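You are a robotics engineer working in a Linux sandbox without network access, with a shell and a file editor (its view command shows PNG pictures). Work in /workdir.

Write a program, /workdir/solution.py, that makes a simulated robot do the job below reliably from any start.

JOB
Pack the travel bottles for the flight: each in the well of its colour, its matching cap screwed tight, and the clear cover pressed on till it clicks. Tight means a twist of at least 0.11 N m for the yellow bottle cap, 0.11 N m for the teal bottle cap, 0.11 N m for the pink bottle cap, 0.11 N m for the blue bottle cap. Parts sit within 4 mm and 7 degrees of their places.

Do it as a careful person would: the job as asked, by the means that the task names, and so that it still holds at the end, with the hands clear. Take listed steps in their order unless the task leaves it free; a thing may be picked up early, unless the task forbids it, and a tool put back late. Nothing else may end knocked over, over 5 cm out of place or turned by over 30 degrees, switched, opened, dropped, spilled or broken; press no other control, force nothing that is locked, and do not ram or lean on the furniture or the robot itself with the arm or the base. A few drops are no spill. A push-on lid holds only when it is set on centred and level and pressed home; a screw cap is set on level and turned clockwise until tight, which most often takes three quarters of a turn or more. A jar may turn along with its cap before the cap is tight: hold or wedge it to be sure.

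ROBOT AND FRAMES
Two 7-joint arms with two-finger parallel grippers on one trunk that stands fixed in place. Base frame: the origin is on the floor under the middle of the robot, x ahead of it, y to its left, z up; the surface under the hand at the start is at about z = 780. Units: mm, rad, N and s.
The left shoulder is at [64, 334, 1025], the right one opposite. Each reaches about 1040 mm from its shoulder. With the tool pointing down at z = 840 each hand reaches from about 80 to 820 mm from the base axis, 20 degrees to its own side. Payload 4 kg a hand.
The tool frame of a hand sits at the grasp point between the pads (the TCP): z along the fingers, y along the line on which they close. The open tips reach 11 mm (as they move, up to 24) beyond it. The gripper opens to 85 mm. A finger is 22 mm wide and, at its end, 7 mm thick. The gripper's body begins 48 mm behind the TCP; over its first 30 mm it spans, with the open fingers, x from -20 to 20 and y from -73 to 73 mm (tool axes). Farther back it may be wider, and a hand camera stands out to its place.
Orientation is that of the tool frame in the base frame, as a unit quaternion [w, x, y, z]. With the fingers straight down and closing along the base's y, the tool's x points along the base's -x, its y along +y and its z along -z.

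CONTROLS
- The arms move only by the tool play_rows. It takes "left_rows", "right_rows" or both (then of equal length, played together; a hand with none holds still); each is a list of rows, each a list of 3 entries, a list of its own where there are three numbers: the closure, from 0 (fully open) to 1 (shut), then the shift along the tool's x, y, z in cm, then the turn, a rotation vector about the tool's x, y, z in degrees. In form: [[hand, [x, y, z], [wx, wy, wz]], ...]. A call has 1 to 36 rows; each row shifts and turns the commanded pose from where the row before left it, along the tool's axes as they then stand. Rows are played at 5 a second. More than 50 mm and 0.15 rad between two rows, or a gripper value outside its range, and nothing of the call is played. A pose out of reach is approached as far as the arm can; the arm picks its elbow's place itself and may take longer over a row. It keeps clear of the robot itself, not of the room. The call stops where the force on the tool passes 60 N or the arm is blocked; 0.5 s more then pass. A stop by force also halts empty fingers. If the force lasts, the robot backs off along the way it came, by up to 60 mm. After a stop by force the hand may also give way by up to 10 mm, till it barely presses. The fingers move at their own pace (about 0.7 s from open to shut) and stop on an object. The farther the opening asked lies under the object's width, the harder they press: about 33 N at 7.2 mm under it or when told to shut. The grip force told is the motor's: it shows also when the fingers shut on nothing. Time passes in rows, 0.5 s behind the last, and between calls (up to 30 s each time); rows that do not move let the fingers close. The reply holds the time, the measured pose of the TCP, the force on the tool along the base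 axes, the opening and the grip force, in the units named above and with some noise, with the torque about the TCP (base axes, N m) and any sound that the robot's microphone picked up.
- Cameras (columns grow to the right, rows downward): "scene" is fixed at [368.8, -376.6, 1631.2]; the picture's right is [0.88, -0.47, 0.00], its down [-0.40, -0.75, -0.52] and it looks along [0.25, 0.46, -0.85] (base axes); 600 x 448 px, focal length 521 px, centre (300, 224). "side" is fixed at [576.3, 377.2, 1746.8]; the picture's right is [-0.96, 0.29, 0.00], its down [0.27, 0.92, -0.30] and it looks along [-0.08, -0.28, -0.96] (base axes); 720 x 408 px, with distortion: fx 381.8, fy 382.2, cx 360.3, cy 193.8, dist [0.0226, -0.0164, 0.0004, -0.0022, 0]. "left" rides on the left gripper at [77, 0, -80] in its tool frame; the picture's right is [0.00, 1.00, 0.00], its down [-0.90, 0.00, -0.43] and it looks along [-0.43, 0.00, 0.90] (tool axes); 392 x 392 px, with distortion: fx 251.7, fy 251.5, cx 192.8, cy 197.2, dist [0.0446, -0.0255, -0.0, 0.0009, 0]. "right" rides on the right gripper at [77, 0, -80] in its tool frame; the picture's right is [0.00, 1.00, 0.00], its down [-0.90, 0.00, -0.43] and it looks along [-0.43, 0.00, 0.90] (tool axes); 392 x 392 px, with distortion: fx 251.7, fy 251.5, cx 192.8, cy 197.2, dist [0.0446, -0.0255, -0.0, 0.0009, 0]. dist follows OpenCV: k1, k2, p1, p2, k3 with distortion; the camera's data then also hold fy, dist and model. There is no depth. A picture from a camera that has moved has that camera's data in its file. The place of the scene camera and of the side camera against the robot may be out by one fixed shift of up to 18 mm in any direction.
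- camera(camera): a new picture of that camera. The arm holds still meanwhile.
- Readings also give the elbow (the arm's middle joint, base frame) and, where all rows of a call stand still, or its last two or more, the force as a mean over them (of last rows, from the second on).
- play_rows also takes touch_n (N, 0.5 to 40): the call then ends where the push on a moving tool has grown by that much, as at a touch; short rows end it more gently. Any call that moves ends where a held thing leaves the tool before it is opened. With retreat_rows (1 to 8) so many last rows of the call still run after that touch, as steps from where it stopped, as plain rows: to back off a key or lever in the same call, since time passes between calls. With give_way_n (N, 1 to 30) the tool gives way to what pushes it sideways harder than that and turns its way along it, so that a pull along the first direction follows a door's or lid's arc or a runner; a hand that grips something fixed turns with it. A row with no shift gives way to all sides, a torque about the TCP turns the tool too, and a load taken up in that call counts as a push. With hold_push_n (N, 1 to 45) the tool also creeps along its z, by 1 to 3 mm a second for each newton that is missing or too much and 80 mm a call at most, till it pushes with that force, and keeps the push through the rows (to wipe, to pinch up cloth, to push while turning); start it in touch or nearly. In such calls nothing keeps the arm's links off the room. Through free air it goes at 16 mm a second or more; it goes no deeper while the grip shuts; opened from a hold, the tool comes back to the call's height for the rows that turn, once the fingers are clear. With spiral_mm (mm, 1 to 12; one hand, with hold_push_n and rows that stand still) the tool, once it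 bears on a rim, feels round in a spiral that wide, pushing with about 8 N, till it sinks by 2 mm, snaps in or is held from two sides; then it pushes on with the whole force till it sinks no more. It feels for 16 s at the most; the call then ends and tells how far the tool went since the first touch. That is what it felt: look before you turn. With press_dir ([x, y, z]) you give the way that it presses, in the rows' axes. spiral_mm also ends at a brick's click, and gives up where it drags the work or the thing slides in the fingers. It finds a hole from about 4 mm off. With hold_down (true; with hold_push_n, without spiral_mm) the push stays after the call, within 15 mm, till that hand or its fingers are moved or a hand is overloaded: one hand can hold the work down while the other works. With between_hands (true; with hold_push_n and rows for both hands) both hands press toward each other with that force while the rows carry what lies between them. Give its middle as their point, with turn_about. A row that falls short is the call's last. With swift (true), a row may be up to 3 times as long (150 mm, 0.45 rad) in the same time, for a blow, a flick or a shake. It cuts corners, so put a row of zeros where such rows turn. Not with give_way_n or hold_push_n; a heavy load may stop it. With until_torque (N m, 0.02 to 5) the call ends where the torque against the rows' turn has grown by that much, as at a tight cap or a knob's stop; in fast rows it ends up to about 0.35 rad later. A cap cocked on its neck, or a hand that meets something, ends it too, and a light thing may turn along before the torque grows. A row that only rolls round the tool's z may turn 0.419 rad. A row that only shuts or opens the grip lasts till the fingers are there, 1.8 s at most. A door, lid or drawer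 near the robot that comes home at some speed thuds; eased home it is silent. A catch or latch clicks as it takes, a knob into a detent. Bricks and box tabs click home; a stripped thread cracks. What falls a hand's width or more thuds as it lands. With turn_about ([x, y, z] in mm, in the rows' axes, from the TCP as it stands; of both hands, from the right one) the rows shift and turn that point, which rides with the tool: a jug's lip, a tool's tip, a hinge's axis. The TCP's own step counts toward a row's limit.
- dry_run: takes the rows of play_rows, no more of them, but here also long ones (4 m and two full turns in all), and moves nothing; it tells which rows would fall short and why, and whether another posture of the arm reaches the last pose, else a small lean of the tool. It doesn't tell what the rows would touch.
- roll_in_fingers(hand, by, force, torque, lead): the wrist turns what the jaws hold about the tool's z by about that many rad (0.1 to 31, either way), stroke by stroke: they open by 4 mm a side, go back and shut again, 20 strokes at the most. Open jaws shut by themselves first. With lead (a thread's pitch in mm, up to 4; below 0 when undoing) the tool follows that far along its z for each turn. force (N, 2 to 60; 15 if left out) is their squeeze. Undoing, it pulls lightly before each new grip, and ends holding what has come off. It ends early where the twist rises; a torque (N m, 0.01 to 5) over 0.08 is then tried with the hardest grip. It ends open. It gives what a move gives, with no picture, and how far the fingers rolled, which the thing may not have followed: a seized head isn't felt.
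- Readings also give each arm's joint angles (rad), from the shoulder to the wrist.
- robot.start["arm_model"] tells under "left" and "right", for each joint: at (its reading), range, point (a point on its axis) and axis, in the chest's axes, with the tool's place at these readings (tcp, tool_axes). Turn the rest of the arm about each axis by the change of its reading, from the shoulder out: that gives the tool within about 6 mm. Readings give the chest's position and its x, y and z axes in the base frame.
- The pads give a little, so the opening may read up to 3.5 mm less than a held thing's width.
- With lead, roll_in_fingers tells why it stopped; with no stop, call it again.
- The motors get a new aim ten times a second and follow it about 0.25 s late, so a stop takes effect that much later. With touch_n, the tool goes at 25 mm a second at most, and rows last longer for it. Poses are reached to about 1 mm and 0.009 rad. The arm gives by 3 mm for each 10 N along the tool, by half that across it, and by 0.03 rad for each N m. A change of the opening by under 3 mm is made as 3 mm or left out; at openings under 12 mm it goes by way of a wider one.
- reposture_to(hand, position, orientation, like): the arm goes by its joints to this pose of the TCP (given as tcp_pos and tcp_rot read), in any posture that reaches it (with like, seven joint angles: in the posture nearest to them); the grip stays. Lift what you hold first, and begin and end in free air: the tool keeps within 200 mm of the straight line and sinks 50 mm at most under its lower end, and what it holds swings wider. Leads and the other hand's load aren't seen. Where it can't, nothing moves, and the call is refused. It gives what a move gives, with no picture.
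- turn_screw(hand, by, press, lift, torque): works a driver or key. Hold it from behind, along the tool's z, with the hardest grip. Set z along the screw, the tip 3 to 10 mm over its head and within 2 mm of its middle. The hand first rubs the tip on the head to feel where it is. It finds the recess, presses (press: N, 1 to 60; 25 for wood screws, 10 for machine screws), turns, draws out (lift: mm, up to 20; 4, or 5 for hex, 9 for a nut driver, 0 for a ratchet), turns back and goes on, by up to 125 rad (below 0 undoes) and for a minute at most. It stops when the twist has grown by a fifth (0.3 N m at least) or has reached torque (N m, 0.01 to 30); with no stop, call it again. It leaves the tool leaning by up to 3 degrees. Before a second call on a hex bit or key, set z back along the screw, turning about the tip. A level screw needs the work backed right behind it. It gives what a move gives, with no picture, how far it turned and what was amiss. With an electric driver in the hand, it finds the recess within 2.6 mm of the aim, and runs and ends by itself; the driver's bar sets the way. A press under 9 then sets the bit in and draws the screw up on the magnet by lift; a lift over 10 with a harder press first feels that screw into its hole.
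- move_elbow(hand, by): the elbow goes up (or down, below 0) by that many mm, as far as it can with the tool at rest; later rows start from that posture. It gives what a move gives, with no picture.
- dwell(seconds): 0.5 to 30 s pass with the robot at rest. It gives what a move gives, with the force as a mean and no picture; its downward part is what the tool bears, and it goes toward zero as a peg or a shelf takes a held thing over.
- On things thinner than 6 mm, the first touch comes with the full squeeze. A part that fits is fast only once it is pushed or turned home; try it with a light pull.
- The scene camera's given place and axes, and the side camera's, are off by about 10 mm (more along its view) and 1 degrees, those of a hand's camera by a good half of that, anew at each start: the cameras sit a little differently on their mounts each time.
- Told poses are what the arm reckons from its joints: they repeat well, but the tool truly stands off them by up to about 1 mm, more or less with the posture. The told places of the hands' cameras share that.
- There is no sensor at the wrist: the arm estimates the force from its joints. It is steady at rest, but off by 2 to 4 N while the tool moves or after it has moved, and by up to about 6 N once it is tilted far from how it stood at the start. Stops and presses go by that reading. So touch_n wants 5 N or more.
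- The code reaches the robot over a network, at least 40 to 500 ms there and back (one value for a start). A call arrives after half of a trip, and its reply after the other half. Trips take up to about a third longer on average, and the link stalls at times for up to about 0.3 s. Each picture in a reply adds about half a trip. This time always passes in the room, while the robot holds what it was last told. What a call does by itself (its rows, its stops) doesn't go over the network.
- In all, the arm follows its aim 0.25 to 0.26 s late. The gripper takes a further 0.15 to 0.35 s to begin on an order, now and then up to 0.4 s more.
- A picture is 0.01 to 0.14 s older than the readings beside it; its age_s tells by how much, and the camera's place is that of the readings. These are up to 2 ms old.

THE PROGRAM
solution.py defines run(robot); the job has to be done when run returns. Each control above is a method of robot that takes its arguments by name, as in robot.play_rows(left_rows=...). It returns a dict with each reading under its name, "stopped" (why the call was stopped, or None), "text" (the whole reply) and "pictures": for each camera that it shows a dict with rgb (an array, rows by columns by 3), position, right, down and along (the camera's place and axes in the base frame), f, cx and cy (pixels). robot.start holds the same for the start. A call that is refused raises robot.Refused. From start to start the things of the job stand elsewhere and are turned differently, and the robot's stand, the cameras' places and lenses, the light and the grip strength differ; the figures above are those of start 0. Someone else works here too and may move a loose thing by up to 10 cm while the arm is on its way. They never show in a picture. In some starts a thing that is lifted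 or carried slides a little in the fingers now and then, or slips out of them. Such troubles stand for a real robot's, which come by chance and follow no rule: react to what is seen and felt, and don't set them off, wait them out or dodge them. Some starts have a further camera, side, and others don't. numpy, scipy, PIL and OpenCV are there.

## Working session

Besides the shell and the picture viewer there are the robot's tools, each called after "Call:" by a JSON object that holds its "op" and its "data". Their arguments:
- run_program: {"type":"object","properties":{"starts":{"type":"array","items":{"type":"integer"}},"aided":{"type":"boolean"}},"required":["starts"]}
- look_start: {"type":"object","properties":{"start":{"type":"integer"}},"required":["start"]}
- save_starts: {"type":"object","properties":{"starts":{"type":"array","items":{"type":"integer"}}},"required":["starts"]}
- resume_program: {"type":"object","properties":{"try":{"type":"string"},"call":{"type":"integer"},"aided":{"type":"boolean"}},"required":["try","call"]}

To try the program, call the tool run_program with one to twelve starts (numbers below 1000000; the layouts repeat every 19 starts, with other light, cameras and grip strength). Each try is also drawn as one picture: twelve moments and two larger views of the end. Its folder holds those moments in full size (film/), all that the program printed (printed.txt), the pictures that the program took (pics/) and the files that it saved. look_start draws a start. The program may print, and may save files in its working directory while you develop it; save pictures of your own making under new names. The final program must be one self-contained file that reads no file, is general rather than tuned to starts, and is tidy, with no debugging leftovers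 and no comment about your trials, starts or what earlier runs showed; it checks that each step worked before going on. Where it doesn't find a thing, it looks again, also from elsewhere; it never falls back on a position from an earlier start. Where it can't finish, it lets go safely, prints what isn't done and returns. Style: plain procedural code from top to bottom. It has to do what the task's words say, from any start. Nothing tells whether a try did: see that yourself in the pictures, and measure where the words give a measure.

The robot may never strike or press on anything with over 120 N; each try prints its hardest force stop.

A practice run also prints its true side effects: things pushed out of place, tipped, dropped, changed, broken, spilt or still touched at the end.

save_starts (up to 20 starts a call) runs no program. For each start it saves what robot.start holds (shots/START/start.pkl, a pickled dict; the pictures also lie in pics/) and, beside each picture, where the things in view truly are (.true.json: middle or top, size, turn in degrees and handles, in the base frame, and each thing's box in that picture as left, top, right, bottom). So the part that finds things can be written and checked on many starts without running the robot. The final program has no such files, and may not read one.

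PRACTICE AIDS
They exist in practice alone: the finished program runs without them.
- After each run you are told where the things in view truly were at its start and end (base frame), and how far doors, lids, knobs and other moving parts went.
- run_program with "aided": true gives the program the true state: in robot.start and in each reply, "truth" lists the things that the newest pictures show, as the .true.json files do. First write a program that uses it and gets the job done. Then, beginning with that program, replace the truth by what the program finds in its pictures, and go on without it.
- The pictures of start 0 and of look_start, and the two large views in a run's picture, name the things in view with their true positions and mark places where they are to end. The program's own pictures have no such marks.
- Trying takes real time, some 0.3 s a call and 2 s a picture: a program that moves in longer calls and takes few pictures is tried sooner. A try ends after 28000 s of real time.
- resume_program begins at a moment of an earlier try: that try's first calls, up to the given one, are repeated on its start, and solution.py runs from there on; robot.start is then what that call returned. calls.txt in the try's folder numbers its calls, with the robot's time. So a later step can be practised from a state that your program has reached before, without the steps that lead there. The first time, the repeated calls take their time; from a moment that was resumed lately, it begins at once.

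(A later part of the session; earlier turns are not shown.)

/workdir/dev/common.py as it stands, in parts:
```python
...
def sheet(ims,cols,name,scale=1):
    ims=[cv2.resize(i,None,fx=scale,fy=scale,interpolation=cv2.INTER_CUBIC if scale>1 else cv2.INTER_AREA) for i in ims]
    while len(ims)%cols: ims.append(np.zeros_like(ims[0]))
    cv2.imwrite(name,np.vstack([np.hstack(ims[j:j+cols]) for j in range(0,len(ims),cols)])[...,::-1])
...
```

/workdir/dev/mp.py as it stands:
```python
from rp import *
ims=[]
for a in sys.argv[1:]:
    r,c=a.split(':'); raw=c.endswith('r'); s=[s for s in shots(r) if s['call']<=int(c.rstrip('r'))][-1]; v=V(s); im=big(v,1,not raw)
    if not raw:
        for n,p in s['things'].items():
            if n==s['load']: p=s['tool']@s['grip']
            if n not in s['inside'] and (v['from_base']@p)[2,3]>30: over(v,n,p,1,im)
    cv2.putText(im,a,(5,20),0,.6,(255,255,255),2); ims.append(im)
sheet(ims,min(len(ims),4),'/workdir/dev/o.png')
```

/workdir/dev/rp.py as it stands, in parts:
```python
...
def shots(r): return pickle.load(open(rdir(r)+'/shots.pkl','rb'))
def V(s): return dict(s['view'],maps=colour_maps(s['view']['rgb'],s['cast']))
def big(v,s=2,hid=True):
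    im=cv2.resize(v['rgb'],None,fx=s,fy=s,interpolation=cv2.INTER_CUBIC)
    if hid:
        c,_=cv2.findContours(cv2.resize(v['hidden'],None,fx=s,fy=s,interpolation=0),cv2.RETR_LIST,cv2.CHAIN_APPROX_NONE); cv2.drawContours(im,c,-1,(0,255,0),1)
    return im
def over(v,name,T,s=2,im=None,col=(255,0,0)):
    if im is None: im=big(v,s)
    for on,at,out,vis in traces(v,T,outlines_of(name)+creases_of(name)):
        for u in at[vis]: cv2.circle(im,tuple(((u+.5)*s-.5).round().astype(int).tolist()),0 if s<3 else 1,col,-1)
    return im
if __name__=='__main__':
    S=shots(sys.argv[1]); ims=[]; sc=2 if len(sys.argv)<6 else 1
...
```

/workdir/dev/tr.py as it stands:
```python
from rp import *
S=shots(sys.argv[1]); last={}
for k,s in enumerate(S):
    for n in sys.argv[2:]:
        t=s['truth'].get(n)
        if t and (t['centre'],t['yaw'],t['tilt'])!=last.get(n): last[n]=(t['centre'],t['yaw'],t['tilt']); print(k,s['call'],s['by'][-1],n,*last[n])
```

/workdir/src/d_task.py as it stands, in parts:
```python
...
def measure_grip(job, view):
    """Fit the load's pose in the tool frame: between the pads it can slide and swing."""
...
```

View /workdir/dev/o.png

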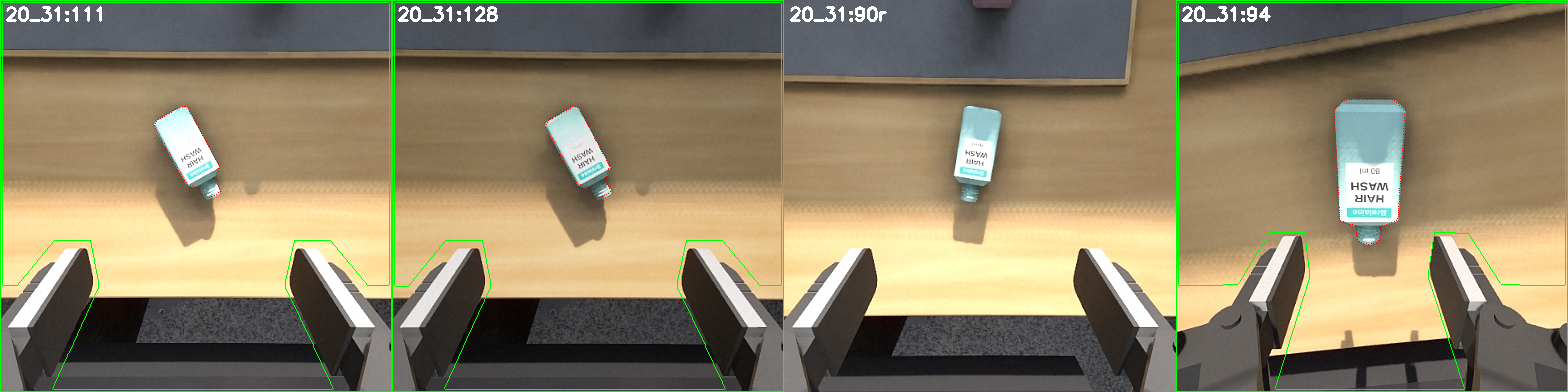

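```bash
cd /workdir; dev/lg 20_26 90 104 a | cut -c1-200; echo; dev/lg 20_26 196 260 q | cut -c1-200; echo; dev/lg 20_3 92 103 a | cut -c1-200
```

```text
90 see teal bottle 0.94 [596.1 -321.3 835.2] tilt 0.2 yaw 90.1 ERR [1.1 -1.3 1.2] T0 y-90.0
90 plan teal bottle 1 0.0s ('right', ([596.1, -321.3, 859.2, 0.1, -0.2, 0. ]), ([646.1, -83.6, 864.4, 89.9, 0. , 0.1]))
92 . r 1 [545.7 -321.2 963.5 0.2 -17.1 0.1] w 85.0 F [1.4 -2.7 -1.3] Mz -0.12 
93 . r 5 [595.7 -321. 923.6 -0.2 -0.2 0. ] w 58.1 F [1.5 -2. -1. ] Mz -0.03 
94 follow teal bottle 1.00 [0.2 0. -1.1] [596.3 -321.2 834.1] tilt 0.1 yaw 89.9 ERR [1.3 -1.2 0.1] T0 y-90.0
95 . r 3 {'touch_n': 10} [595.9 -321.5 858. -0.2 -0.2 0. ] w 58.1 F [0.3 -0.9 -0.3] Mz -0.01 
96 . r 2 [597. -321.4 858.2 0.3 -0.2 -0. ] w 34.6 F [0.2 -0.7 -0.7] Mz -0.14 
97 . r 3 [596.6 -321.7 883.2 0.3 -0.2 -0. ] w 34.6 F [-0.1 -0.9 -2.8] Mz -0.06 
99 . r 17 [647.1 -98.2 969.7 89.7 -0.2 0.3] w 34.6 F [2. -1.4 -2.3] Mz 0.06 
100 grip teal bottle shift [0.5 1.1 -0.3] turn [0.1 3. -0. ] 0.46 [648.1 -97.6 946. ] tilt 3.2 yaw -90.3 ERR [1.1 2.4 0. ] T1 y0.0
100 follow caddy 0.66 [0.1 0.4 0.1] [646.1 -111.2 803.4] tilt 0.1 yaw -90.0 ERR [1.1 -1.2 -1.6] T0 y-90.0
101 . r 2 [644.8 -82.8 970.1 90. 3.1 -0.2] w 34.6 F [1.4 -1.6 -2.5] Mz -0.05 
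102 . r 3 {'touch_n': 6} [646. -82.6 889.1 90. 3.1 -0.2] w 34.6 F [1.5 -0.7 -1.5] Mz -0.04 STOP 3
102 lowered teal bottle 25.0
102 TROUBLE the teal bottle did not go down into its well
103 . r 3 [644.7 -83.1 908.6 90. 3.1 -0.2] w 34.6 F [1.2 -1.7 -2.1] Mz -0.12 

196 see blue bottle 0.94 [439.6 -176.3 824.8] tilt 0.1 yaw -89.8 ERR [0.6 -1.3 -0.2] T0 y90.0
196 plan blue bottle 1 0.0s ('right', ([439.6, -176.3, 848.8, 0.2, 0.1, 0.1]), ([646.2, -196.8, 864.5, 90.1, 0. , -0. ]))
198 . r 1 [389.6 -180.3 963.9 -0.3 -17.1 -0.1] w 85.0 F [1.5 -2.2 -1. ] Mz 0.08 q [0.2 0.1 -0.4 2.1 0.3 0.7 -0.8] 
199 . r 6 [440.2 -176.3 913.4 0.5 0.5 0.3] w 58.1 F [-0.2 -2.4 -0.5] Mz 0.04 q [0.1 0.4 -0.4 1.8 0.2 0.9 -0.6] 
200 follow blue bottle 0.95 [0. 0.2 -0.1] [439.6 -176.1 824.7] tilt 0.1 yaw -89.8 ERR [0.6 -1.1 -0.3] T0 y90.0
201 . r 3 {'touch_n': 10} [439.6 -176.3 848.8 -0.1 -0.1 -0.2] w 58.1 F [2. -2.3 -1.1] Mz 0.04 q [0.1 0.5 -0.3 1.9 0.3 0.7 -0.6] 
202 . r 2 [439.7 -176.3 849.1 -0.1 -0.1 -0.1] w 35.3 F [2.4 -2.2 -0.1] Mz 0.08 q [0.1 0.5 -0.3 1.9 0.3 0.7 -0.6] 
203 . r 3 [439.2 -176.5 873.9 -0.1 -0.2 -0.2] w 35.3 F [0.5 -1.4 -3.3] Mz -0.09 q [0.1 0.5 -0.4 1.9 0.2 0.8 -0.6] 
205 . r 18 [646.4 -211.7 969.7 90.3 -0.2 -0.2] w 35.3 F [0.5 -2.2 -1.8] Mz -0.09 q [-0.1 0.8 -0.7 1. 0.5 1.5 1.1] 
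206 grip blue bottle shift [1.3 1.3 0.8] turn [-0. 5.2 -0. ] 0.22 [647.8 -210.3 944.9] tilt 5.3 yaw -89.7 ERR [1.8 2.7 -1.1] T0 y180.0
206 follow caddy 0.72 [0.1 -0.1 0.1] [646.2 -112.9 803.6] tilt 0.0 yaw -89.9 ERR [1.2 -0.9 -1.4] T0 y-90.0
207 . r 2 [645.3 -195.6 969.4 90.1 5.4 0.1] w 35.3 F [0.1 -2.4 -2.1] Mz 0.06 q [0. 0.9 -0.6 0.9 0.5 1.5 1.1] 
208 . r 3 {'touch_n': 6} [645.3 -195.8 888.4 90.1 4.9 0.1] w 34.6 F [0.6 -1.2 -1.1] Mz 0.06 q [0. 0.9 -0.6 1.1 0.6 1.3 1. ] STOP 3
208 lowered blue bottle 23.0
208 TROUBLE the blue bottle did not go down into its well
209 . r 3 [645.2 -195.3 908.6 90.1 4.9 0.2] w 34.6 F [1. -2. -3.] Mz -0.04 q [0. 0.9 -0.6 1. 0.6 1.4 1. ] 
211 . r 7 [477.9 -179.2 886.8 90.1 4.9 -0.2] w 34.6 F [1.4 -2.5 -3.6] Mz -0.04 q [-0. 0.6 -0.7 1.7 0.5 1. 0.7] 
212 . r 3 {'touch_n': 6} [478.2 -180. 850.1 90.1 5.1 -0.2] w 34.6 F [0.2 -1.1 -0.6] Mz 0.15 q [-0. 0.7 -0.6 1.8 0.6 0.9 0.7] STOP 2
213 . r 2 [478.2 -180.1 850.1 90.1 5.4 -0.2] w 45.1 F [0.6 -0.4 -1. ] Mz 0.0 q [-0. 0.7 -0.6 1.8 0.6 1. 0.7] 
214 . r 3 [478.3 -174.1 905. 90.1 5.3 -0.2] w 45.1 F [-0.1 -0.9 -2.2] Mz -0.05 q [-0. 0.6 -0.7 1.7 0.5 1.1 0.7] 
216 . r 2 [478.4 -174.5 963.6 90.1 5.3 -0.2] w 45.1 F [0.8 -2.4 -2.8] Mz -0.05 q [-0.1 0.5 -0.7 1.6 0.4 1.2 0.8] 
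217 . r 15 [595.2 -113.1 962.6 0.2 -16.8 -0.3] w 85.0 F [1.2 -3.9 -0.4] Mz 0.17 q [0.3 0.5 -0.3 1.5 0.3 0.9 -0.7] 
218 see caddy 0.68 [646.3 -113. 803.2] tilt 0.0 yaw -89.8 ERR [1.3 -1. -1.8] T0 y-90.0
218 STEP blue bottle
220 . r 8 [428.8 -180.1 963.3 -0. -17.1 0.2] w 85.0 F [2. -2.7 -1.1] Mz 0.08 q [0.2 0.2 -0.3 2. 0.3 0.7 -0.7] 
221 see blue bottle 0.92 [479.8 -189. 826.1] tilt 0.3 yaw -90.7 ERR [0.8 -1. 1.1] T0 y179.0
221 plan blue bottle 1 0.0s ('right', ([479.7, -189. , 850.1, -0.7, -0.3, 0. ]), ([646.5, -197. , 864.2, 90.2, 0. , 0. ]))
223 . r 1 [429. -180.1 963.3 -0. -17.1 0.2] w 85.0 F [1.9 -2.6 -1.2] Mz 0.07 q [0.2 0.2 -0.3 2. 0.3 0.7 -0.7] 
224 . r 6 [478.4 -189.4 914.7 -0.7 -0.2 0. ] w 58.1 F [1.6 -1.3 0.3] Mz 0.03 q [0.1 0.5 -0.3 1.7 0.1 1. -0.5] 
225 follow blue bottle 0.96 [-0.4 -0.1 -1.6] [479.4 -189.1 824.6] tilt 0.3 yaw -91.0 ERR [0.4 -1.1 -0.4] T0 y179.0
226 . r 3 {'touch_n': 10} [479.8 -189. 848.6 -1.1 -0.2 0.1] w 58.1 F [1.3 -1.4 -1.6] Mz 0.03 q [0.2 0.6 -0.2 1.8 0.2 0.8 -0.5] 
227 . r 2 [479.8 -189. 849. -1.1 -0.3 0. ] w 34.6 F [1.3 -1.3 -1. ] Mz 0.05 q [0.2 0.6 -0.2 1.8 0.2 0.8 -0.5] 
228 . r 3 [479.8 -189.3 873.9 -1.1 -0.2 0.1] w 34.6 F [1.4 -2.2 -2.4] Mz -0.07 q [0.2 0.5 -0.2 1.8 0.2 0.9 -0.5] 
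230 . r 18 [646.7 -211.5 969.9 89.8 -0.1 0.1] w 34.6 F [0.4 -1.1 -1.6] Mz -0.05 q [-0. 0.8 -0.6 1. 0.4 1.5 1.1] 
231 grip blue bottle shift [1.3 1.7 0.9] turn [0. 5.1 -0. ] 0.23 [648.4 -210.1 945. ] tilt 5.2 yaw -90.2 ERR [1.4 2.9 -1. ] T0 y-90.0
231 follow caddy 0.73 [-0.1 0. 0. ] [646.1 -113. 803.2] tilt 0.0 yaw -89.8 ERR [1.1 -1. -1.8] T0 y-90.0
232 . r 2 [644.7 -195.6 969.6 90.2 5.3 -0.2] w 34.6 F [1.4 -2.3 -2.2] Mz 0.03 q [0.1 0.8 -0.5 0.9 0.5 1.5 1.1] 
233 . r 3 {'touch_n': 6} [644.5 -196.4 888.3 90.2 5.3 -0.2] w 34.6 F [0.2 -1.7 0. ] Mz 0.07 q [0. 0.9 -0.5 1.1 0.5 1.3 1. ] STOP 3
233 lowered blue bottle 23.2
233 TROUBLE the blue bottle did not go down into its well
234 . r 3 [643.9 -196.4 908.1 90.2 5.3 -0.2] w 34.6 F [0.9 -2.2 -3.7] Mz -0.19 q [0. 0.9 -0.5 1.1 0.5 1.4 1. ] 
236 . r 7 [477.8 -179.3 887.9 90.4 5.1 0.3] w 34.6 F [2. -2. -1.5] Mz 0.04 q [0. 0.6 -0.6 1.7 0.5 1. 0.8] 
237 . r 3 {'touch_n': 6} [478.3 -179.3 850. 90.4 5.1 0.3] w 34.6 F [1.1 -1.9 0.8] Mz 0.01 q [0. 0.7 -0.5 1.7 0.5 0.9 0.7] STOP 2
238 . r 2 [478.4 -179.3 850. 90.4 5.1 0.3] w 45.1 F [1.5 -1.6 -0.1] Mz 0.0 q [0. 0.7 -0.5 1.7 0.5 0.9 0.7] 
239 . r 3 [478.5 -174.9 905.1 90.2 5.1 0.1] w 45.1 F [1.4 -2.2 -1.7] Mz -0.12 q [0. 0.6 -0.6 1.7 0.4 1.1 0.8] 
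241 . r 2 [478.7 -174.1 962.9 90.4 5.1 0.1] w 45.1 F [0. -2.3 -1.2] Mz -0.02 q [0. 0.5 -0.6 1.6 0.4 1.2 0.9] 
242 . r 15 [595.6 -113.2 964.1 0.1 -16.7 -0. ] w 85.0 F [1. -2. -1.7] Mz 0.01 q [0.4 0.5 -0.1 1.5 0.3 0.9 -0.6] 
243 see caddy 0.69 [646.4 -113. 803.1] tilt 0.0 yaw -89.8 ERR [1.4 -1. -1.9] T0 y-90.0
243 STEP blue bottle
245 . r 8 [428.1 -180. 962.1 0.1 -17. -0. ] w 85.0 F [1.7 -2.4 -1.2] Mz 0.2 q [0.4 0.1 -0.2 2. 0.3 0.7 -0.7] 
246 see blue bottle 0.94 [479.3 -187.7 826. ] tilt 0.2 yaw -89.9 ERR [1.3 -0.7 1. ] T0 y-90.0
246 plan blue bottle 1 0.0s ('right', ([479.4, -187.7, 850. , 0.1, 0.2, 0. ]), ([646.6, -197. , 864.1, 90.2, 0. , 0. ]))
248 . r 1 [428.3 -179.9 962.1 0.1 -17. -0.1] w 85.0 F [1.8 -2.4 -1.3] Mz 0.19 q [0.4 0.1 -0.2 2. 0.3 0.7 -0.7] 
249 . r 6 [479.5 -187.6 915.6 -0.1 -0.1 0.3] w 58.1 F [1. -0.6 -1.4] Mz 0.04 q [0.2 0.5 -0.2 1.7 0.1 1. -0.4] 
250 follow blue bottle 1.00 [0.3 -0.2 -1.2] [479.5 -187.9 824.7] tilt 0.0 yaw -89.8 ERR [1.5 -0.9 -0.3] T0 y-90.0
251 . r 3 {'touch_n': 10} [480. -187.9 848.3 0.3 -0.1 -0.1] w 58.1 F [1.1 -1.4 -0.1] Mz 0.04 q [0.2 0.6 -0.2 1.8 0.1 0.8 -0.4] 
252 . r 2 [480.1 -188. 848.6 0.3 0.3 -0.2] w 34.6 F [1.4 -1.6 0.5] Mz 0.1 q [0.2 0.6 -0.2 1.8 0.1 0.8 -0.4] 
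253 . r 3 [479.9 -188.4 874. 0.3 0.3 -0.2] w 34.6 F [1.4 -2.7 -2.8] Mz -0.12 q [0.2 0.5 -0.2 1.8 0.1 0.9 -0.4] 
255 . r 17 [646. -212.5 968.6 89.8 -0.2 -0.1] w 34.6 F [0.9 -3.1 -1.4] Mz -0.03 q [-0. 0.8 -0.5 1. 0.3 1.4 1.2] 
256 grip blue bottle shift [1.6 1.3 -0.4] turn [-0. 5.7 0. ] 0.17 [647.4 -210.8 945. ] tilt 6.0 yaw -90.2 ERR [1.4 3.2 0. ] T1 y0.0
256 follow caddy 0.75 [-0.1 0.1 0.1] [646.3 -112.9 803.2] tilt 0.0 yaw -89.9 ERR [1.3 -0.9 -1.8] T0 y-90.0
257 . r 2 [645.1 -195.9 968.6 90.3 5.7 0. ] w 34.6 F [2. -2.2 -2.5] Mz -0.04 q [0.1 0.8 -0.4 0.9 0.4 1.5 1.1] 
258 . r 3 {'touch_n': 6} [645.6 -196.5 887.5 90.2 5.7 -0.2] w 34.6 F [0.7 -2.1 0.4] Mz 0.04 q [0.1 0.9 -0.4 1.1 0.4 1.3 1.1] STOP 3
258 lowered blue bottle 23.7
258 TROUBLE the blue bottle did not go down into its well
259 . r 3 [644.7 -196. 907.2 90.2 5.7 -0.2] w 34.6 F [2.2 -2. -2.8] Mz -0.22 q [0.1 0.9 -0.4 1.1 0.4 1.3 1.1] 

92 . r 1 [594.1 -321.5 961.9 -0.1 -17. 0.4] w 85.1 F [0.9 1.5 -0.4] Mz -0.14 
93 . r 3 [631.6 -321.5 922.7 -0.3 -9.9 -0.2] w 58.5 F [1. 1.9 1. ] Mz -0.07 
94 follow teal bottle 1.00 [0.2 0. -0.3] [644.9 -321.8 834.3] tilt 0.2 yaw 0.1 ERR [-0.1 -1.8 0.3] T0 y-90.0
95 . r 3 {'touch_n': 10} [643.2 -321.7 857.7 0.1 -9.9 0.3] w 58.5 F [1.1 0.3 2.6] Mz 0.1 
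96 . r 2 [643.1 -321.6 858.2 0.1 -9.9 0.3] w 34.4 F [0.9 0.3 3.8] Mz 0.09 
97 . r 3 [643.1 -321.8 882.9 0.1 -9.9 0.3] w 34.4 F [1.3 0.7 -0.9] Mz -0.06 
99 . r 17 [693.9 -100.8 968.1 89.7 -9.9 0.2] w 34.4 F [1.6 0.5 0.1] Mz -0.03 
100 grip teal bottle shift [0.3 1.3 0.6] turn [0. 2.5 -0. ] 0.27 [695.1 -98.8 943.7] tilt 2.4 yaw -90.2 ERR [1.1 0.2 -0.3] T0 y0.0
100 follow caddy 0.61 [0.7 0.4 0.1] [695.6 -112. 803.3] tilt 0.0 yaw -90.0 ERR [0.6 -2. -1.7] T0 y-90.0
101 . r 2 [694.3 -84.4 968. 90.3 -7.5 -0.2] w 34.4 F [1.6 0.2 0.4] Mz -0.19 
102 . r 3 {'touch_n': 6} [694.5 -85.1 885.1 90.3 -7.5 -0.1] w 34.4 F [1.3 1.4 -0.8] Mz 0.06 STOP 3
102 lowered teal bottle 20.3
102 TROUBLE the teal bottle did not go down into its well
103 . r 3 [694.3 -85.7 905.5 90.3 -7.5 -0.1] w 34.4 F [1.8 0.3 0. ] Mz -0.11 
```

```bash
cd /workdir; dev/lg 20_20 468 482 a | cut -c1-200; echo; dev/lg 20_5 533 546 a | cut -c1-200; echo; dev/lg 20_3 477 490 a | cut -c1-200; echo;  dev/lg 20_37 372 384 a | cut -c1-200; echo; dev/lg 20_37 464 475 a | cut -c1-200
```

```text
468 . l 14 [694.6 120.5 1028.7 0.1 -16.8 -0. ] w 84.8 F [-2.4 0. 0. ] Mz 0.34 
469 see cover 0.69 [744.9 120.3 852.1] tilt 0.4 yaw 90.2 ERR [-0.1 0.3 0.1] T0 y-90.0
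469 plan cover 1 0.0s ('left', ([740.8, 120.1, 913.9, 0.1, -29.6, 0.2]), ([641.8, -158.5, 920.6, -0.8, -29.8, -0. ]))
471 . l 1 [694.3 120.9 1028.8 0.1 -16.8 -0. ] w 84.8 F [-1.9 0.7 0.4] Mz 0.32 
472 . l 5 [708.5 120.3 970.2 -0. -29.8 0.1] w 84.8 F [-2.7 0.4 -0.4] Mz 0.1 
473 follow cover 0.71 [-0.5 -0.3 1.1] [744.4 120. 853.2] tilt 0.4 yaw 90.2 ERR [-0.6 -0. 1.2] T0 y-90.0
474 . l 3 {'touch_n': 10} [740.9 120. 915.2 -0. -29.9 0.1] w 84.8 F [-1.6 -0.4 0.1] Mz 0.32 
475 . l 2 [740.6 120.2 915.5 -0. -29.9 0.1] w 59.2 F [-2.8 0. 0.5] Mz 0.23 
476 . l 3 [741. 119.7 940.4 -0. -29.8 0.1] w 59.2 F [-1.8 0.3 -2.6] Mz -0.03 
478 . l 14 [502.9 -157.9 1031.2 -0.5 -29.5 0.3] w 59.2 F [-1.7 -0.9 -2.6] Mz 0.31 
479 grip cover shift [-0.6 -0.4 1.3] turn [-0. 0.1 -0. ] 0.67 [507. -157.3 968. ] tilt 0.4 yaw -90.4 ERR [-0. -0.3 -0. ] T0 y-90.0
479 follow caddy 0.51 [2.7 0.5 0. ] [648.6 -158.1 803.3] tilt 0.2 yaw -91.1 ERR [1.6 0.9 -1.7] T0 y-91.0
480 . l 5 [644.8 -158.1 1031.1 -1.2 -29.5 -0.3] w 59.2 F [-1.7 -0.2 -1.9] Mz 0.27 
481 . l 3 {'touch_n': 6} [644.9 -158.2 934.8 -1. -30.1 0. ] w 59.2 F [-2.7 -0.7 -2.7] Mz 0.22 STOP 3
481 lowered cover 12.8
481 TROUBLE the cover did not go down over the rim of the caddy
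482 . l 3 [645. -158.3 955.8 -0.9 -30. -0.1] w 59.2 F [-1.3 0.6 -1.8] Mz -0.19 

533 see cover 0.81 [744.8 119.9 851.6] tilt 0.4 yaw 89.7 ERR [-0.2 -0.1 -0.4] T0 y-90.0
533 plan cover 1 0.0s ('left', ([740.1, 119.6, 913.3, -0.5, -30.1, 0.4]), ([637. , -157.5, 920.9, -0.3, -29.9, -0.1]))
535 . l 1 [694. 120.6 1029.7 0.3 -16.8 -0.2] w 85.2 F [2.1 1.4 -1.4] Mz 0.0 
536 . l 5 [707.5 119.6 969.5 -0.9 -30.3 0.2] w 82.0 F [0.5 1. -1.4] Mz -0.05 
537 follow cover 0.97 [-0.4 -0.4 0.6] [744.4 119.6 852.2] tilt 0.2 yaw 89.8 ERR [-0.6 -0.4 0.2] T0 y-90.0
538 . l 3 {'touch_n': 10} [740.7 120.1 913.6 -0.4 -30.2 0.5] w 82.0 F [0.2 0.9 0.2] Mz -0.06 
539 . l 2 [740.5 120.1 914.1 -0.3 -30.3 0.3] w 59.5 F [1.5 0.1 -1. ] Mz -0.14 
540 . l 3 [740.7 119.1 938.7 -0.4 -30.3 0.5] w 59.5 F [1.7 2.2 -3.4] Mz -0.19 
542 . l 14 [498.3 -157.9 1031.8 -0.2 -29.7 0.2] w 59.5 F [0.6 1.5 -2.5] Mz -0.11 
543 grip cover shift [1.8 0.2 2.2] turn [-0.1 3. 0.1] 0.59 [505.1 -157.9 968.9] tilt 2.7 yaw -90.2 ERR [3.1 0.1 -1.1] T1 y-90.0
543 follow caddy 0.59 [1.3 0.2 -0. ] [642.7 -157.4 803.6] tilt 0.1 yaw -90.9 ERR [0.7 0.6 -1.4] T0 y-91.0
544 . l 5 [639.3 -156.4 1031.8 -0.8 -27. -0. ] w 59.5 F [0.8 -0.2 -2.6] Mz -0.01 
545 . l 3 {'touch_n': 6} [639. -157.8 935.7 -0.8 -27. 0.2] w 59.5 F [0.7 2.1 -0.8] Mz -0.18 STOP 3
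545 lowered cover 13.4
545 TROUBLE the cover did not go down over the rim of the caddy
546 . l 3 [639.1 -157.6 956.8 -0.8 -27. -0. ] w 59.5 F [1.5 1.7 -3.6] Mz -0.17 

477 see cover 0.79 [795.6 169.8 852.2] tilt 0.2 yaw 90.0 ERR [0.6 -0.2 0.2] T0 y-90.0
477 plan cover 1 0.0s ('left', ([791.2, 169.7, 914. , -0.1, -29.9, 0.2]), ([691.3, -114.8, 920.9, -0.8, -29.9, -0. ]))
479 . l 1 [744.7 171.6 1027.8 0.1 -16.9 0.1] w 85.1 F [1.2 1.8 -0.8] Mz -0.26 
480 . l 5 [758.8 168.8 970.8 -0.2 -29.9 0.2] w 82.0 F [0.7 0.5 -0.1] Mz -0.04 
481 follow cover 0.98 [0.1 -0.2 0.5] [795.6 169.6 852.7] tilt 0.2 yaw 90.0 ERR [0.6 -0.4 0.7] T0 y-90.0
482 . l 3 {'touch_n': 10} [791.9 169.7 913.8 -0.2 -29.8 0.2] w 82.0 F [0.3 0.9 -0.1] Mz -0.05 
483 . l 2 [792. 170.1 914.6 -0. -29.8 0.1] w 59.6 F [0.1 0.8 -1.2] Mz -0.24 
484 . l 3 [791.2 169.5 939.5 -0.2 -29.8 0.2] w 59.6 F [1.4 1. -3.8] Mz -0.11 
486 . l 14 [552.1 -113. 1031.3 -0.5 -30. 0. ] w 59.6 F [3.4 0.3 -1.5] Mz 0.07 
487 grip cover shift [0.2 0. 1.8] turn [0. 1.8 -0. ] 0.61 [557.7 -113.1 968.1] tilt 1.8 yaw -90.5 ERR [2.7 -0.1 -0.9] T0 y-91.0
487 follow caddy 0.61 [1.8 1. 0. ] [697.4 -114. 803.6] tilt 0.1 yaw -90.8 ERR [1.4 0. -1.4] T0 y-91.0
488 . l 5 [694.2 -115.2 1031.6 -1. -28.1 -0.2] w 59.6 F [1. 0.9 -2.2] Mz -0.12 
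489 . l 3 {'touch_n': 6} [693.7 -114.8 935.5 -1.1 -28. 0. ] w 59.6 F [1.7 1.1 0.4] Mz -0.06 STOP 3
489 lowered cover 13.0
489 TROUBLE the cover did not go down over the rim of the caddy
490 . l 3 [693.7 -113.3 954.8 -0.9 -28. -0.3] w 59.6 F [1.3 1.4 -3.1] Mz -0.33 

372 . l 1 [532.8 292. 964.1 -0.2 -16.9 0. ] w 84.8 F [1.3 -0.9 1.7] Mz 0.06 
373 . l 6 [580.4 295.2 881.9 -4. -0.1 -0.1] w 50.8 F [-0.1 -0.8 1.4] Mz 0.09 
374 follow blue cap 1.00 [-0.2 0.4 0.2] [579.7 295.2 799.6] tilt 0.1 yaw -4.1 ERR [-0.3 1.2 0.6] T0 y59.0
375 . l 3 {'touch_n': 10} [579.3 294.8 818. -4. -0.1 -0.1] w 50.8 F [0.2 -1. 2.5] Mz 0.07 
376 . l 2 [579.5 294.9 818.3 -4. 0.2 -0. ] w 28.8 F [0.1 -1.3 2.2] Mz 0.03 
377 . l 3 [579.5 295.4 843.3 -4. 0.2 -0. ] w 28.8 F [-0.4 -0.8 0.9] Mz -0.04 
379 . l 9 [500.7 89. 840.4 -30.4 0.1 -0. ] w 28.8 F [-0.1 0.5 2.2] Mz -0.03 
380 grip blue cap shift [-0.1 -0.5 0.6] turn [-0. 0. 0.] 0.95 [500.8 89.5 821.8] tilt 0.1 yaw -90.4 ERR [-0.2 1.5 0.8] T0 y32.0
381 . l 2 [499.7 89.7 840.6 -30.4 0.1 -0. ] w 28.8 F [-0.2 0.4 2.2] Mz 0.06 
382 . l 2 {'touch_n': 6} [499.7 89.6 822. -30.4 -0.4 -0. ] w 29.2 F [-1.4 -0.5 1.6] Mz 0.24 STOP 2
382 TROUBLE STOP 2
383 . l 3 [499.8 90.1 842.5 -30.4 -0.4 -0. ] w 14.8 F [-0.1 -0.3 0.2] Mz 0.06 

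464 . l 14 [743.9 170.5 1028.8 0.1 -16.9 -0. ] w 84.8 F [-0.1 -0.7 1.5] Mz 0.31 
465 see cover 0.84 [795. 170.8 854.1] tilt 0.1 yaw 90.1 ERR [-0. 0.8 2.1] T0 y-90.0
465 plan cover 1 0.0s ('left', ([790.6, 170.7, 915.9, 0. , -29.9, 0. ]), ([692.6, -107.4, 921.3, -0.7, -30. , 0. ]))
467 . l 1 [743.9 170.6 1029.1 0.1 -16.9 -0. ] w 84.8 F [-0.2 -0.9 2. ] Mz 0.33 
468 . l 5 [758.1 171.3 971.9 0.1 -29.7 0.1] w 84.8 F [0. 0.4 3.9] Mz 0.11 
469 follow cover 0.95 [-0.4 0.4 0.3] [794.5 171.1 854.4] tilt 0.0 yaw 90.0 ERR [-0.5 1.1 2.4] T0 y-90.0
470 . l 3 {'touch_n': 10} [790.6 171.1 916.5 -0.3 -30.1 -0.2] w 84.8 F [-0.9 -2.3 2. ] Mz 0.32 
471 . l 2 [790.4 171. 916.8 -0.3 -30.3 -0.2] w 59.2 F [-0.4 -2.3 2.5] Mz 0.26 
472 . l 3 [790.5 171.1 942.3 -0.2 -30.2 -0.2] w 59.2 F [-0.2 1.1 -0.9] Mz 0.05 
474 . l 14 [762.6 138.1 1040.7 -0.3 -30.2 -0.2] w 45.6 F [-0.6 -0.1 1.7] Mz 0.09 STOP 5
474 TROUBLE STOP 5
475 . l 2 [762.4 138.3 1040.7 -0.2 -30.3 -0.2] w 55.6 F [-0.3 0. 1.5] Mz 0.09 
```

```bash
cd /workdir/dev; python mp.py 20_26:206r 20_3:100r 20_37:380 20_37:385 20_5:543r 20_20:479 20_3:487r 20_37:480r; cd ..; dev/lg 20_37 355 372 a | cut -c1-180;  dev/lg 20_37 383 400 a | cut -c1-180
```

```text
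355 . r 18 [696.7 -136.4 899.5 81.2 0.2 0.1] w 37.6 F [-0.4 -0.7 0. ] Mz -0.03 
356 . r 2 [696.7 -136.4 899.2 81.2 0.2 0.1] w 28.8 F [-0.2 -0.5 0.4] Mz -0.03 
357 . r 19 {'until_torque': 0.3} [696. -135.9 898.7 16.1 0.1 0.1] w 28.8 F [-1.5 1.1 0.5] Mz -0.04 
358 . r 35 {'until_torque': 0.3} [695.7 -136.9 898.6 7.6 -0.3 0.3] w 28.8 F [-0.5 0.1 0.3] Mz 0.14 STOP 14
359 . r 35 {'until_torque': 0.3} [695.6 -136.4 898.4 -6.8 -0.8 0.2] w 28.4 F [-1.2 -1.5 0.6] Mz 0.2 STOP 23
360 . r 35 {'until_torque': 0.3} [695.6 -136.5 898.1 -9.6 -1.2 0.3] w 28.4 F [-1.3 -1.3 1. ] Mz 0.18 STOP 8
361 . r 2 [695.5 -136.5 898. -9.9 -1.5 0.5] w 37.6 F [-1.1 -0.9 0.3] Mz 0.02 
362 . r 2 [695.5 -136.5 898.1 -9.9 -1.5 0.5] w 37.6 F [-1.1 -0.9 0.4] Mz 0.03 
363 . r 4 [694.9 -137.3 952.6 -9.9 -1.5 0.5] w 37.6 F [-0.5 -0.4 -0.5] Mz -0.03 
364 follow pink cap 1.00 [0.8 0.8 0. ] [697.3 -135.6 880.2] tilt 0.0 yaw -0.1 ERR [1.3 1.4 0.2] T0 y-138.0
364 STEP blue cap
366 . r 4 [694.6 -136. 1099.8 -10.1 -8.3 3.8] w 37.6 F [-0.3 -0.4 0.3] Mz -0.02 
367 . r 12 [490.9 -480.9 1100.4 0.1 0.2 0.1] w 85.2 F [-0.3 0. 1. ] Mz -0.08 
369 . l 11 [532.7 292. 963.7 -0.2 -16.9 0. ] w 84.8 F [1. -0.8 1.6] Mz 0.05 
370 see blue cap 0.95 [579.9 294.8 799.4] tilt 0.0 yaw -4.1 ERR [-0.1 0.8 0.4] T0 y59.0
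370 plan blue cap 1 0.1s None
370 plan blue cap 24 3.0s ('left', ([579.9, 294.8, 817.4, -4.1, 0. , 0. ]), ([500. , 90. , 816.3, -30.4, 0. , -0. ]))
372 . l 1 [532.8 292. 964.1 -0.2 -16.9 0. ] w 84.8 F [1.3 -0.9 1.7] Mz 0.06 
383 . l 3 [499.8 90.1 842.5 -30.4 -0.4 -0. ] w 14.8 F [-0.1 -0.3 0.2] Mz 0.06 
385 . l 10 [519.1 -179.7 846.1 -30.4 0.1 -0. ] w 14.8 F [0.5 -0.8 2.6] Mz 0.07 
386 . l 2 {'touch_n': 6} [519.3 -180.2 803.8 -30.4 0.1 -0. ] w 14.8 F [-2.7 -0.2 4.8] Mz 0.07 STOP 2
387 . l 2 [519.3 -180.2 803.8 -30.4 0.1 -0. ] w 24.8 F [-2.3 -0.6 4.1] Mz 0.06 
388 . l 3 [519.5 -180.4 858.7 -30.4 0.1 -0. ] w 24.8 F [0.1 -1.1 1.2] Mz 0.11 
390 . l 6 [518.5 -180.5 1100.2 -29.9 -12.6 -4.1] w 24.8 F [-0.6 -0.6 3.3] Mz -0.04 
391 . l 18 [491.8 480.8 1099.8 0.1 -0.1 -0.2] w 84.8 F [-0.9 -1.8 1. ] Mz -0.02 
393 . r 16 [645.5 -109. 964.5 -0.3 -17. 0.2] w 85.2 F [-0.1 -1. 1.3] Mz 0.07 
394 see caddy 0.58 [697.7 -107.8 804. ] tilt 0.0 yaw -90.7 ERR [0.7 1.2 -1. ] T0 y-91.0
394 STEP blue cap
396 . r 8 [468.5 -180.1 965. 0.5 -17. -0.1] w 85.2 F [-0.2 -0.5 -0.4] Mz 0.11 
399 . r 6 [368.2 -179.1 964.1 -0.2 -16.9 -0.1] w 85.2 F [0.5 -1.3 1.3] Mz 0.02 
```

View /workdir/dev/o.png

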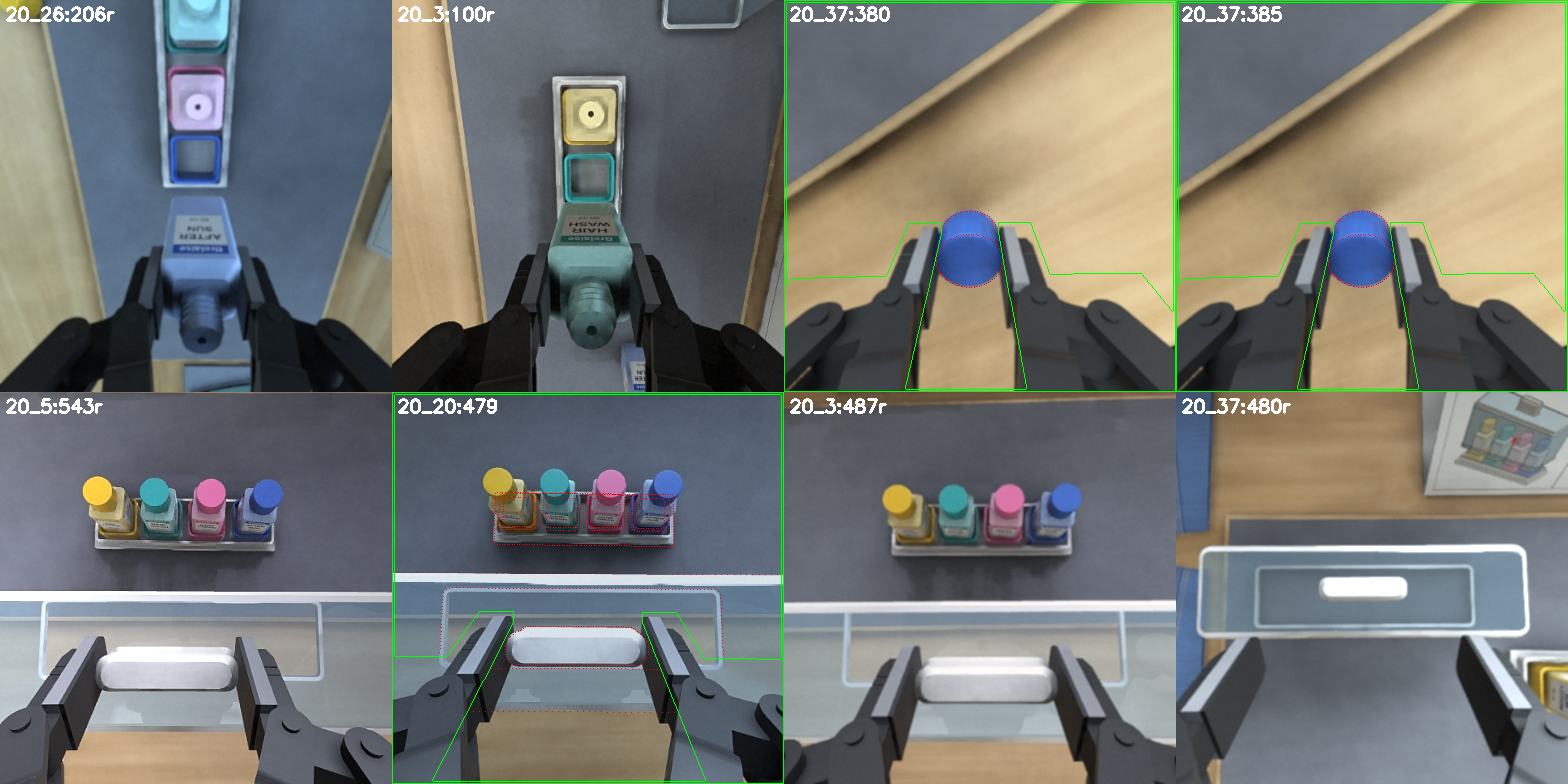

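```bash
cd /workdir/dev; python tr.py 20_37 "blue cap"; sed -n 378,385p ../runs/020_start37/calls.txt | cut -c1-400; cat > g2.py <<'E'
from rp import *
ims=[]
for a in sys.argv[1:]:
    r,c=a.split(':'); s=[s for s in shots(r) if s['call']<=int(c)][-1]; v=V(s)
    job=SimpleNamespace(load=s['load'],grip=s['grip']); tool=lambda j:s['tool']
    measure_grip(job,v)
    im=big(v,3,False); over(v,s['load'],s['tool']@s['grip'],3,im,(0,255,0)); over(v,s['load'],s['tool']@job.grip,3,im)
    ims.append(im[450:1150,300:880] if 'cover' not in s['load'] else im[450:1150,0:580])
sheet(ims,3,'/workdir/dev/o.png')
E
python g2.py 20_26:206 20_3:100 20_5:543
```

```text
0 7 look_at blue cap [580.0, 294.0, 799.0] 59.0 0
62 380 carry blue cap [501.0, 88.0, 821.0] 32.0 0
63 394 look_at blue cap [500.0, 88.0, 790.0] 32.0 0
69 420 carry blue cap [670.0, -191.0, 916.0] -16.0 0
70 428 screw_cap blue cap [695.0, -192.0, 886.0] -16.0 0
71 459 screw_cap blue cap [696.0, -191.0, 880.0] -21.0 0
378 803.4 s dry_run
379 805.9 s play_rows
380 806.0 s camera
381 807.3 s play_rows
382 809.0 s play_rows
383 810.3 s play_rows
384 810.8 s dry_run
385 813.5 s play_rowsTraceback (most recent call last):
  File "/workdir/dev/g2.py", line 6, in <module>
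    measure_grip(job,v)
    ~~~~~~~~~~~~^^^^^^^
  File "<string>", line 113, in measure_grip
  File "<string>", line 27, in tool
AttributeError: 'types.SimpleNamespace' object has no attribute 'readings'
```

View /workdir/dev/o.png

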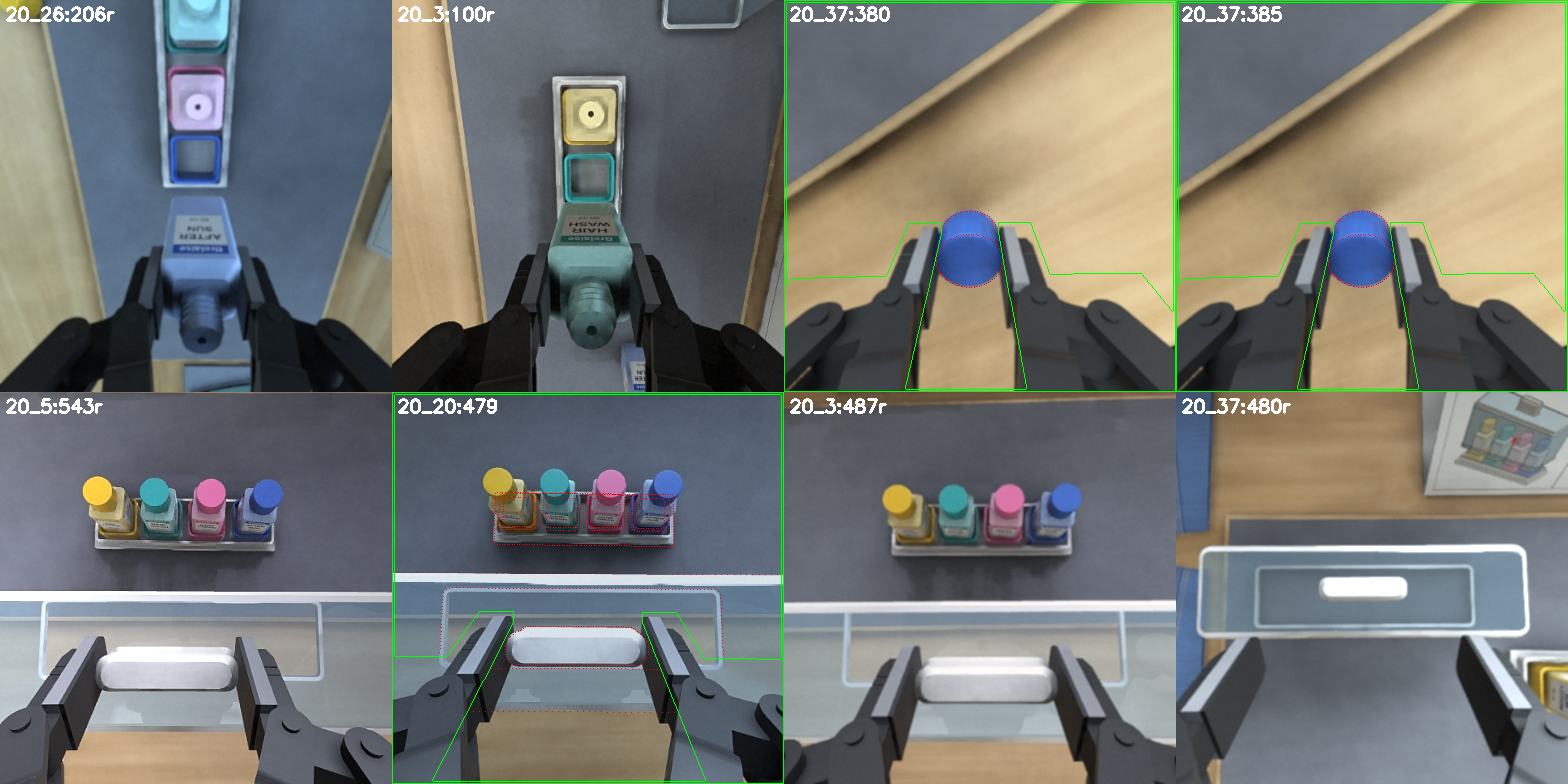

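```bash
cd /workdir/dev; cat >> rp.py <<'E'
E
python - <<'E'
s=open('/workdir/dev/rp.py').read()
s=s.replace("if __name__=='__main__':","""def J(s):
    h=s['view']['hand']; T=s['tool']
    return SimpleNamespace(load=s['load'],grip=s['grip'],hand=h,things=dict(s['things']),inside=list(s['inside']),level=s['level'],readings={h+'_tcp_pos':T[:3,3],h+'_tcp_rot':np.roll(Rotation.from_matrix(T[:3,:3]).as_quat(),1),'chest position':[0,0,1025]})
if __name__=='__main__':""")
open('/workdir/dev/rp.py','w').write(s)
s=open('/workdir/dev/g2.py').read()
s=s.replace("job=SimpleNamespace(load=s['load'],grip=s['grip']); tool=lambda j:s['tool']","job=J(s)")
open('/workdir/dev/g2.py','w').write(s)
E
python g2.py 20_26:206 20_3:100 20_5:543
```

```text
(no output)
```

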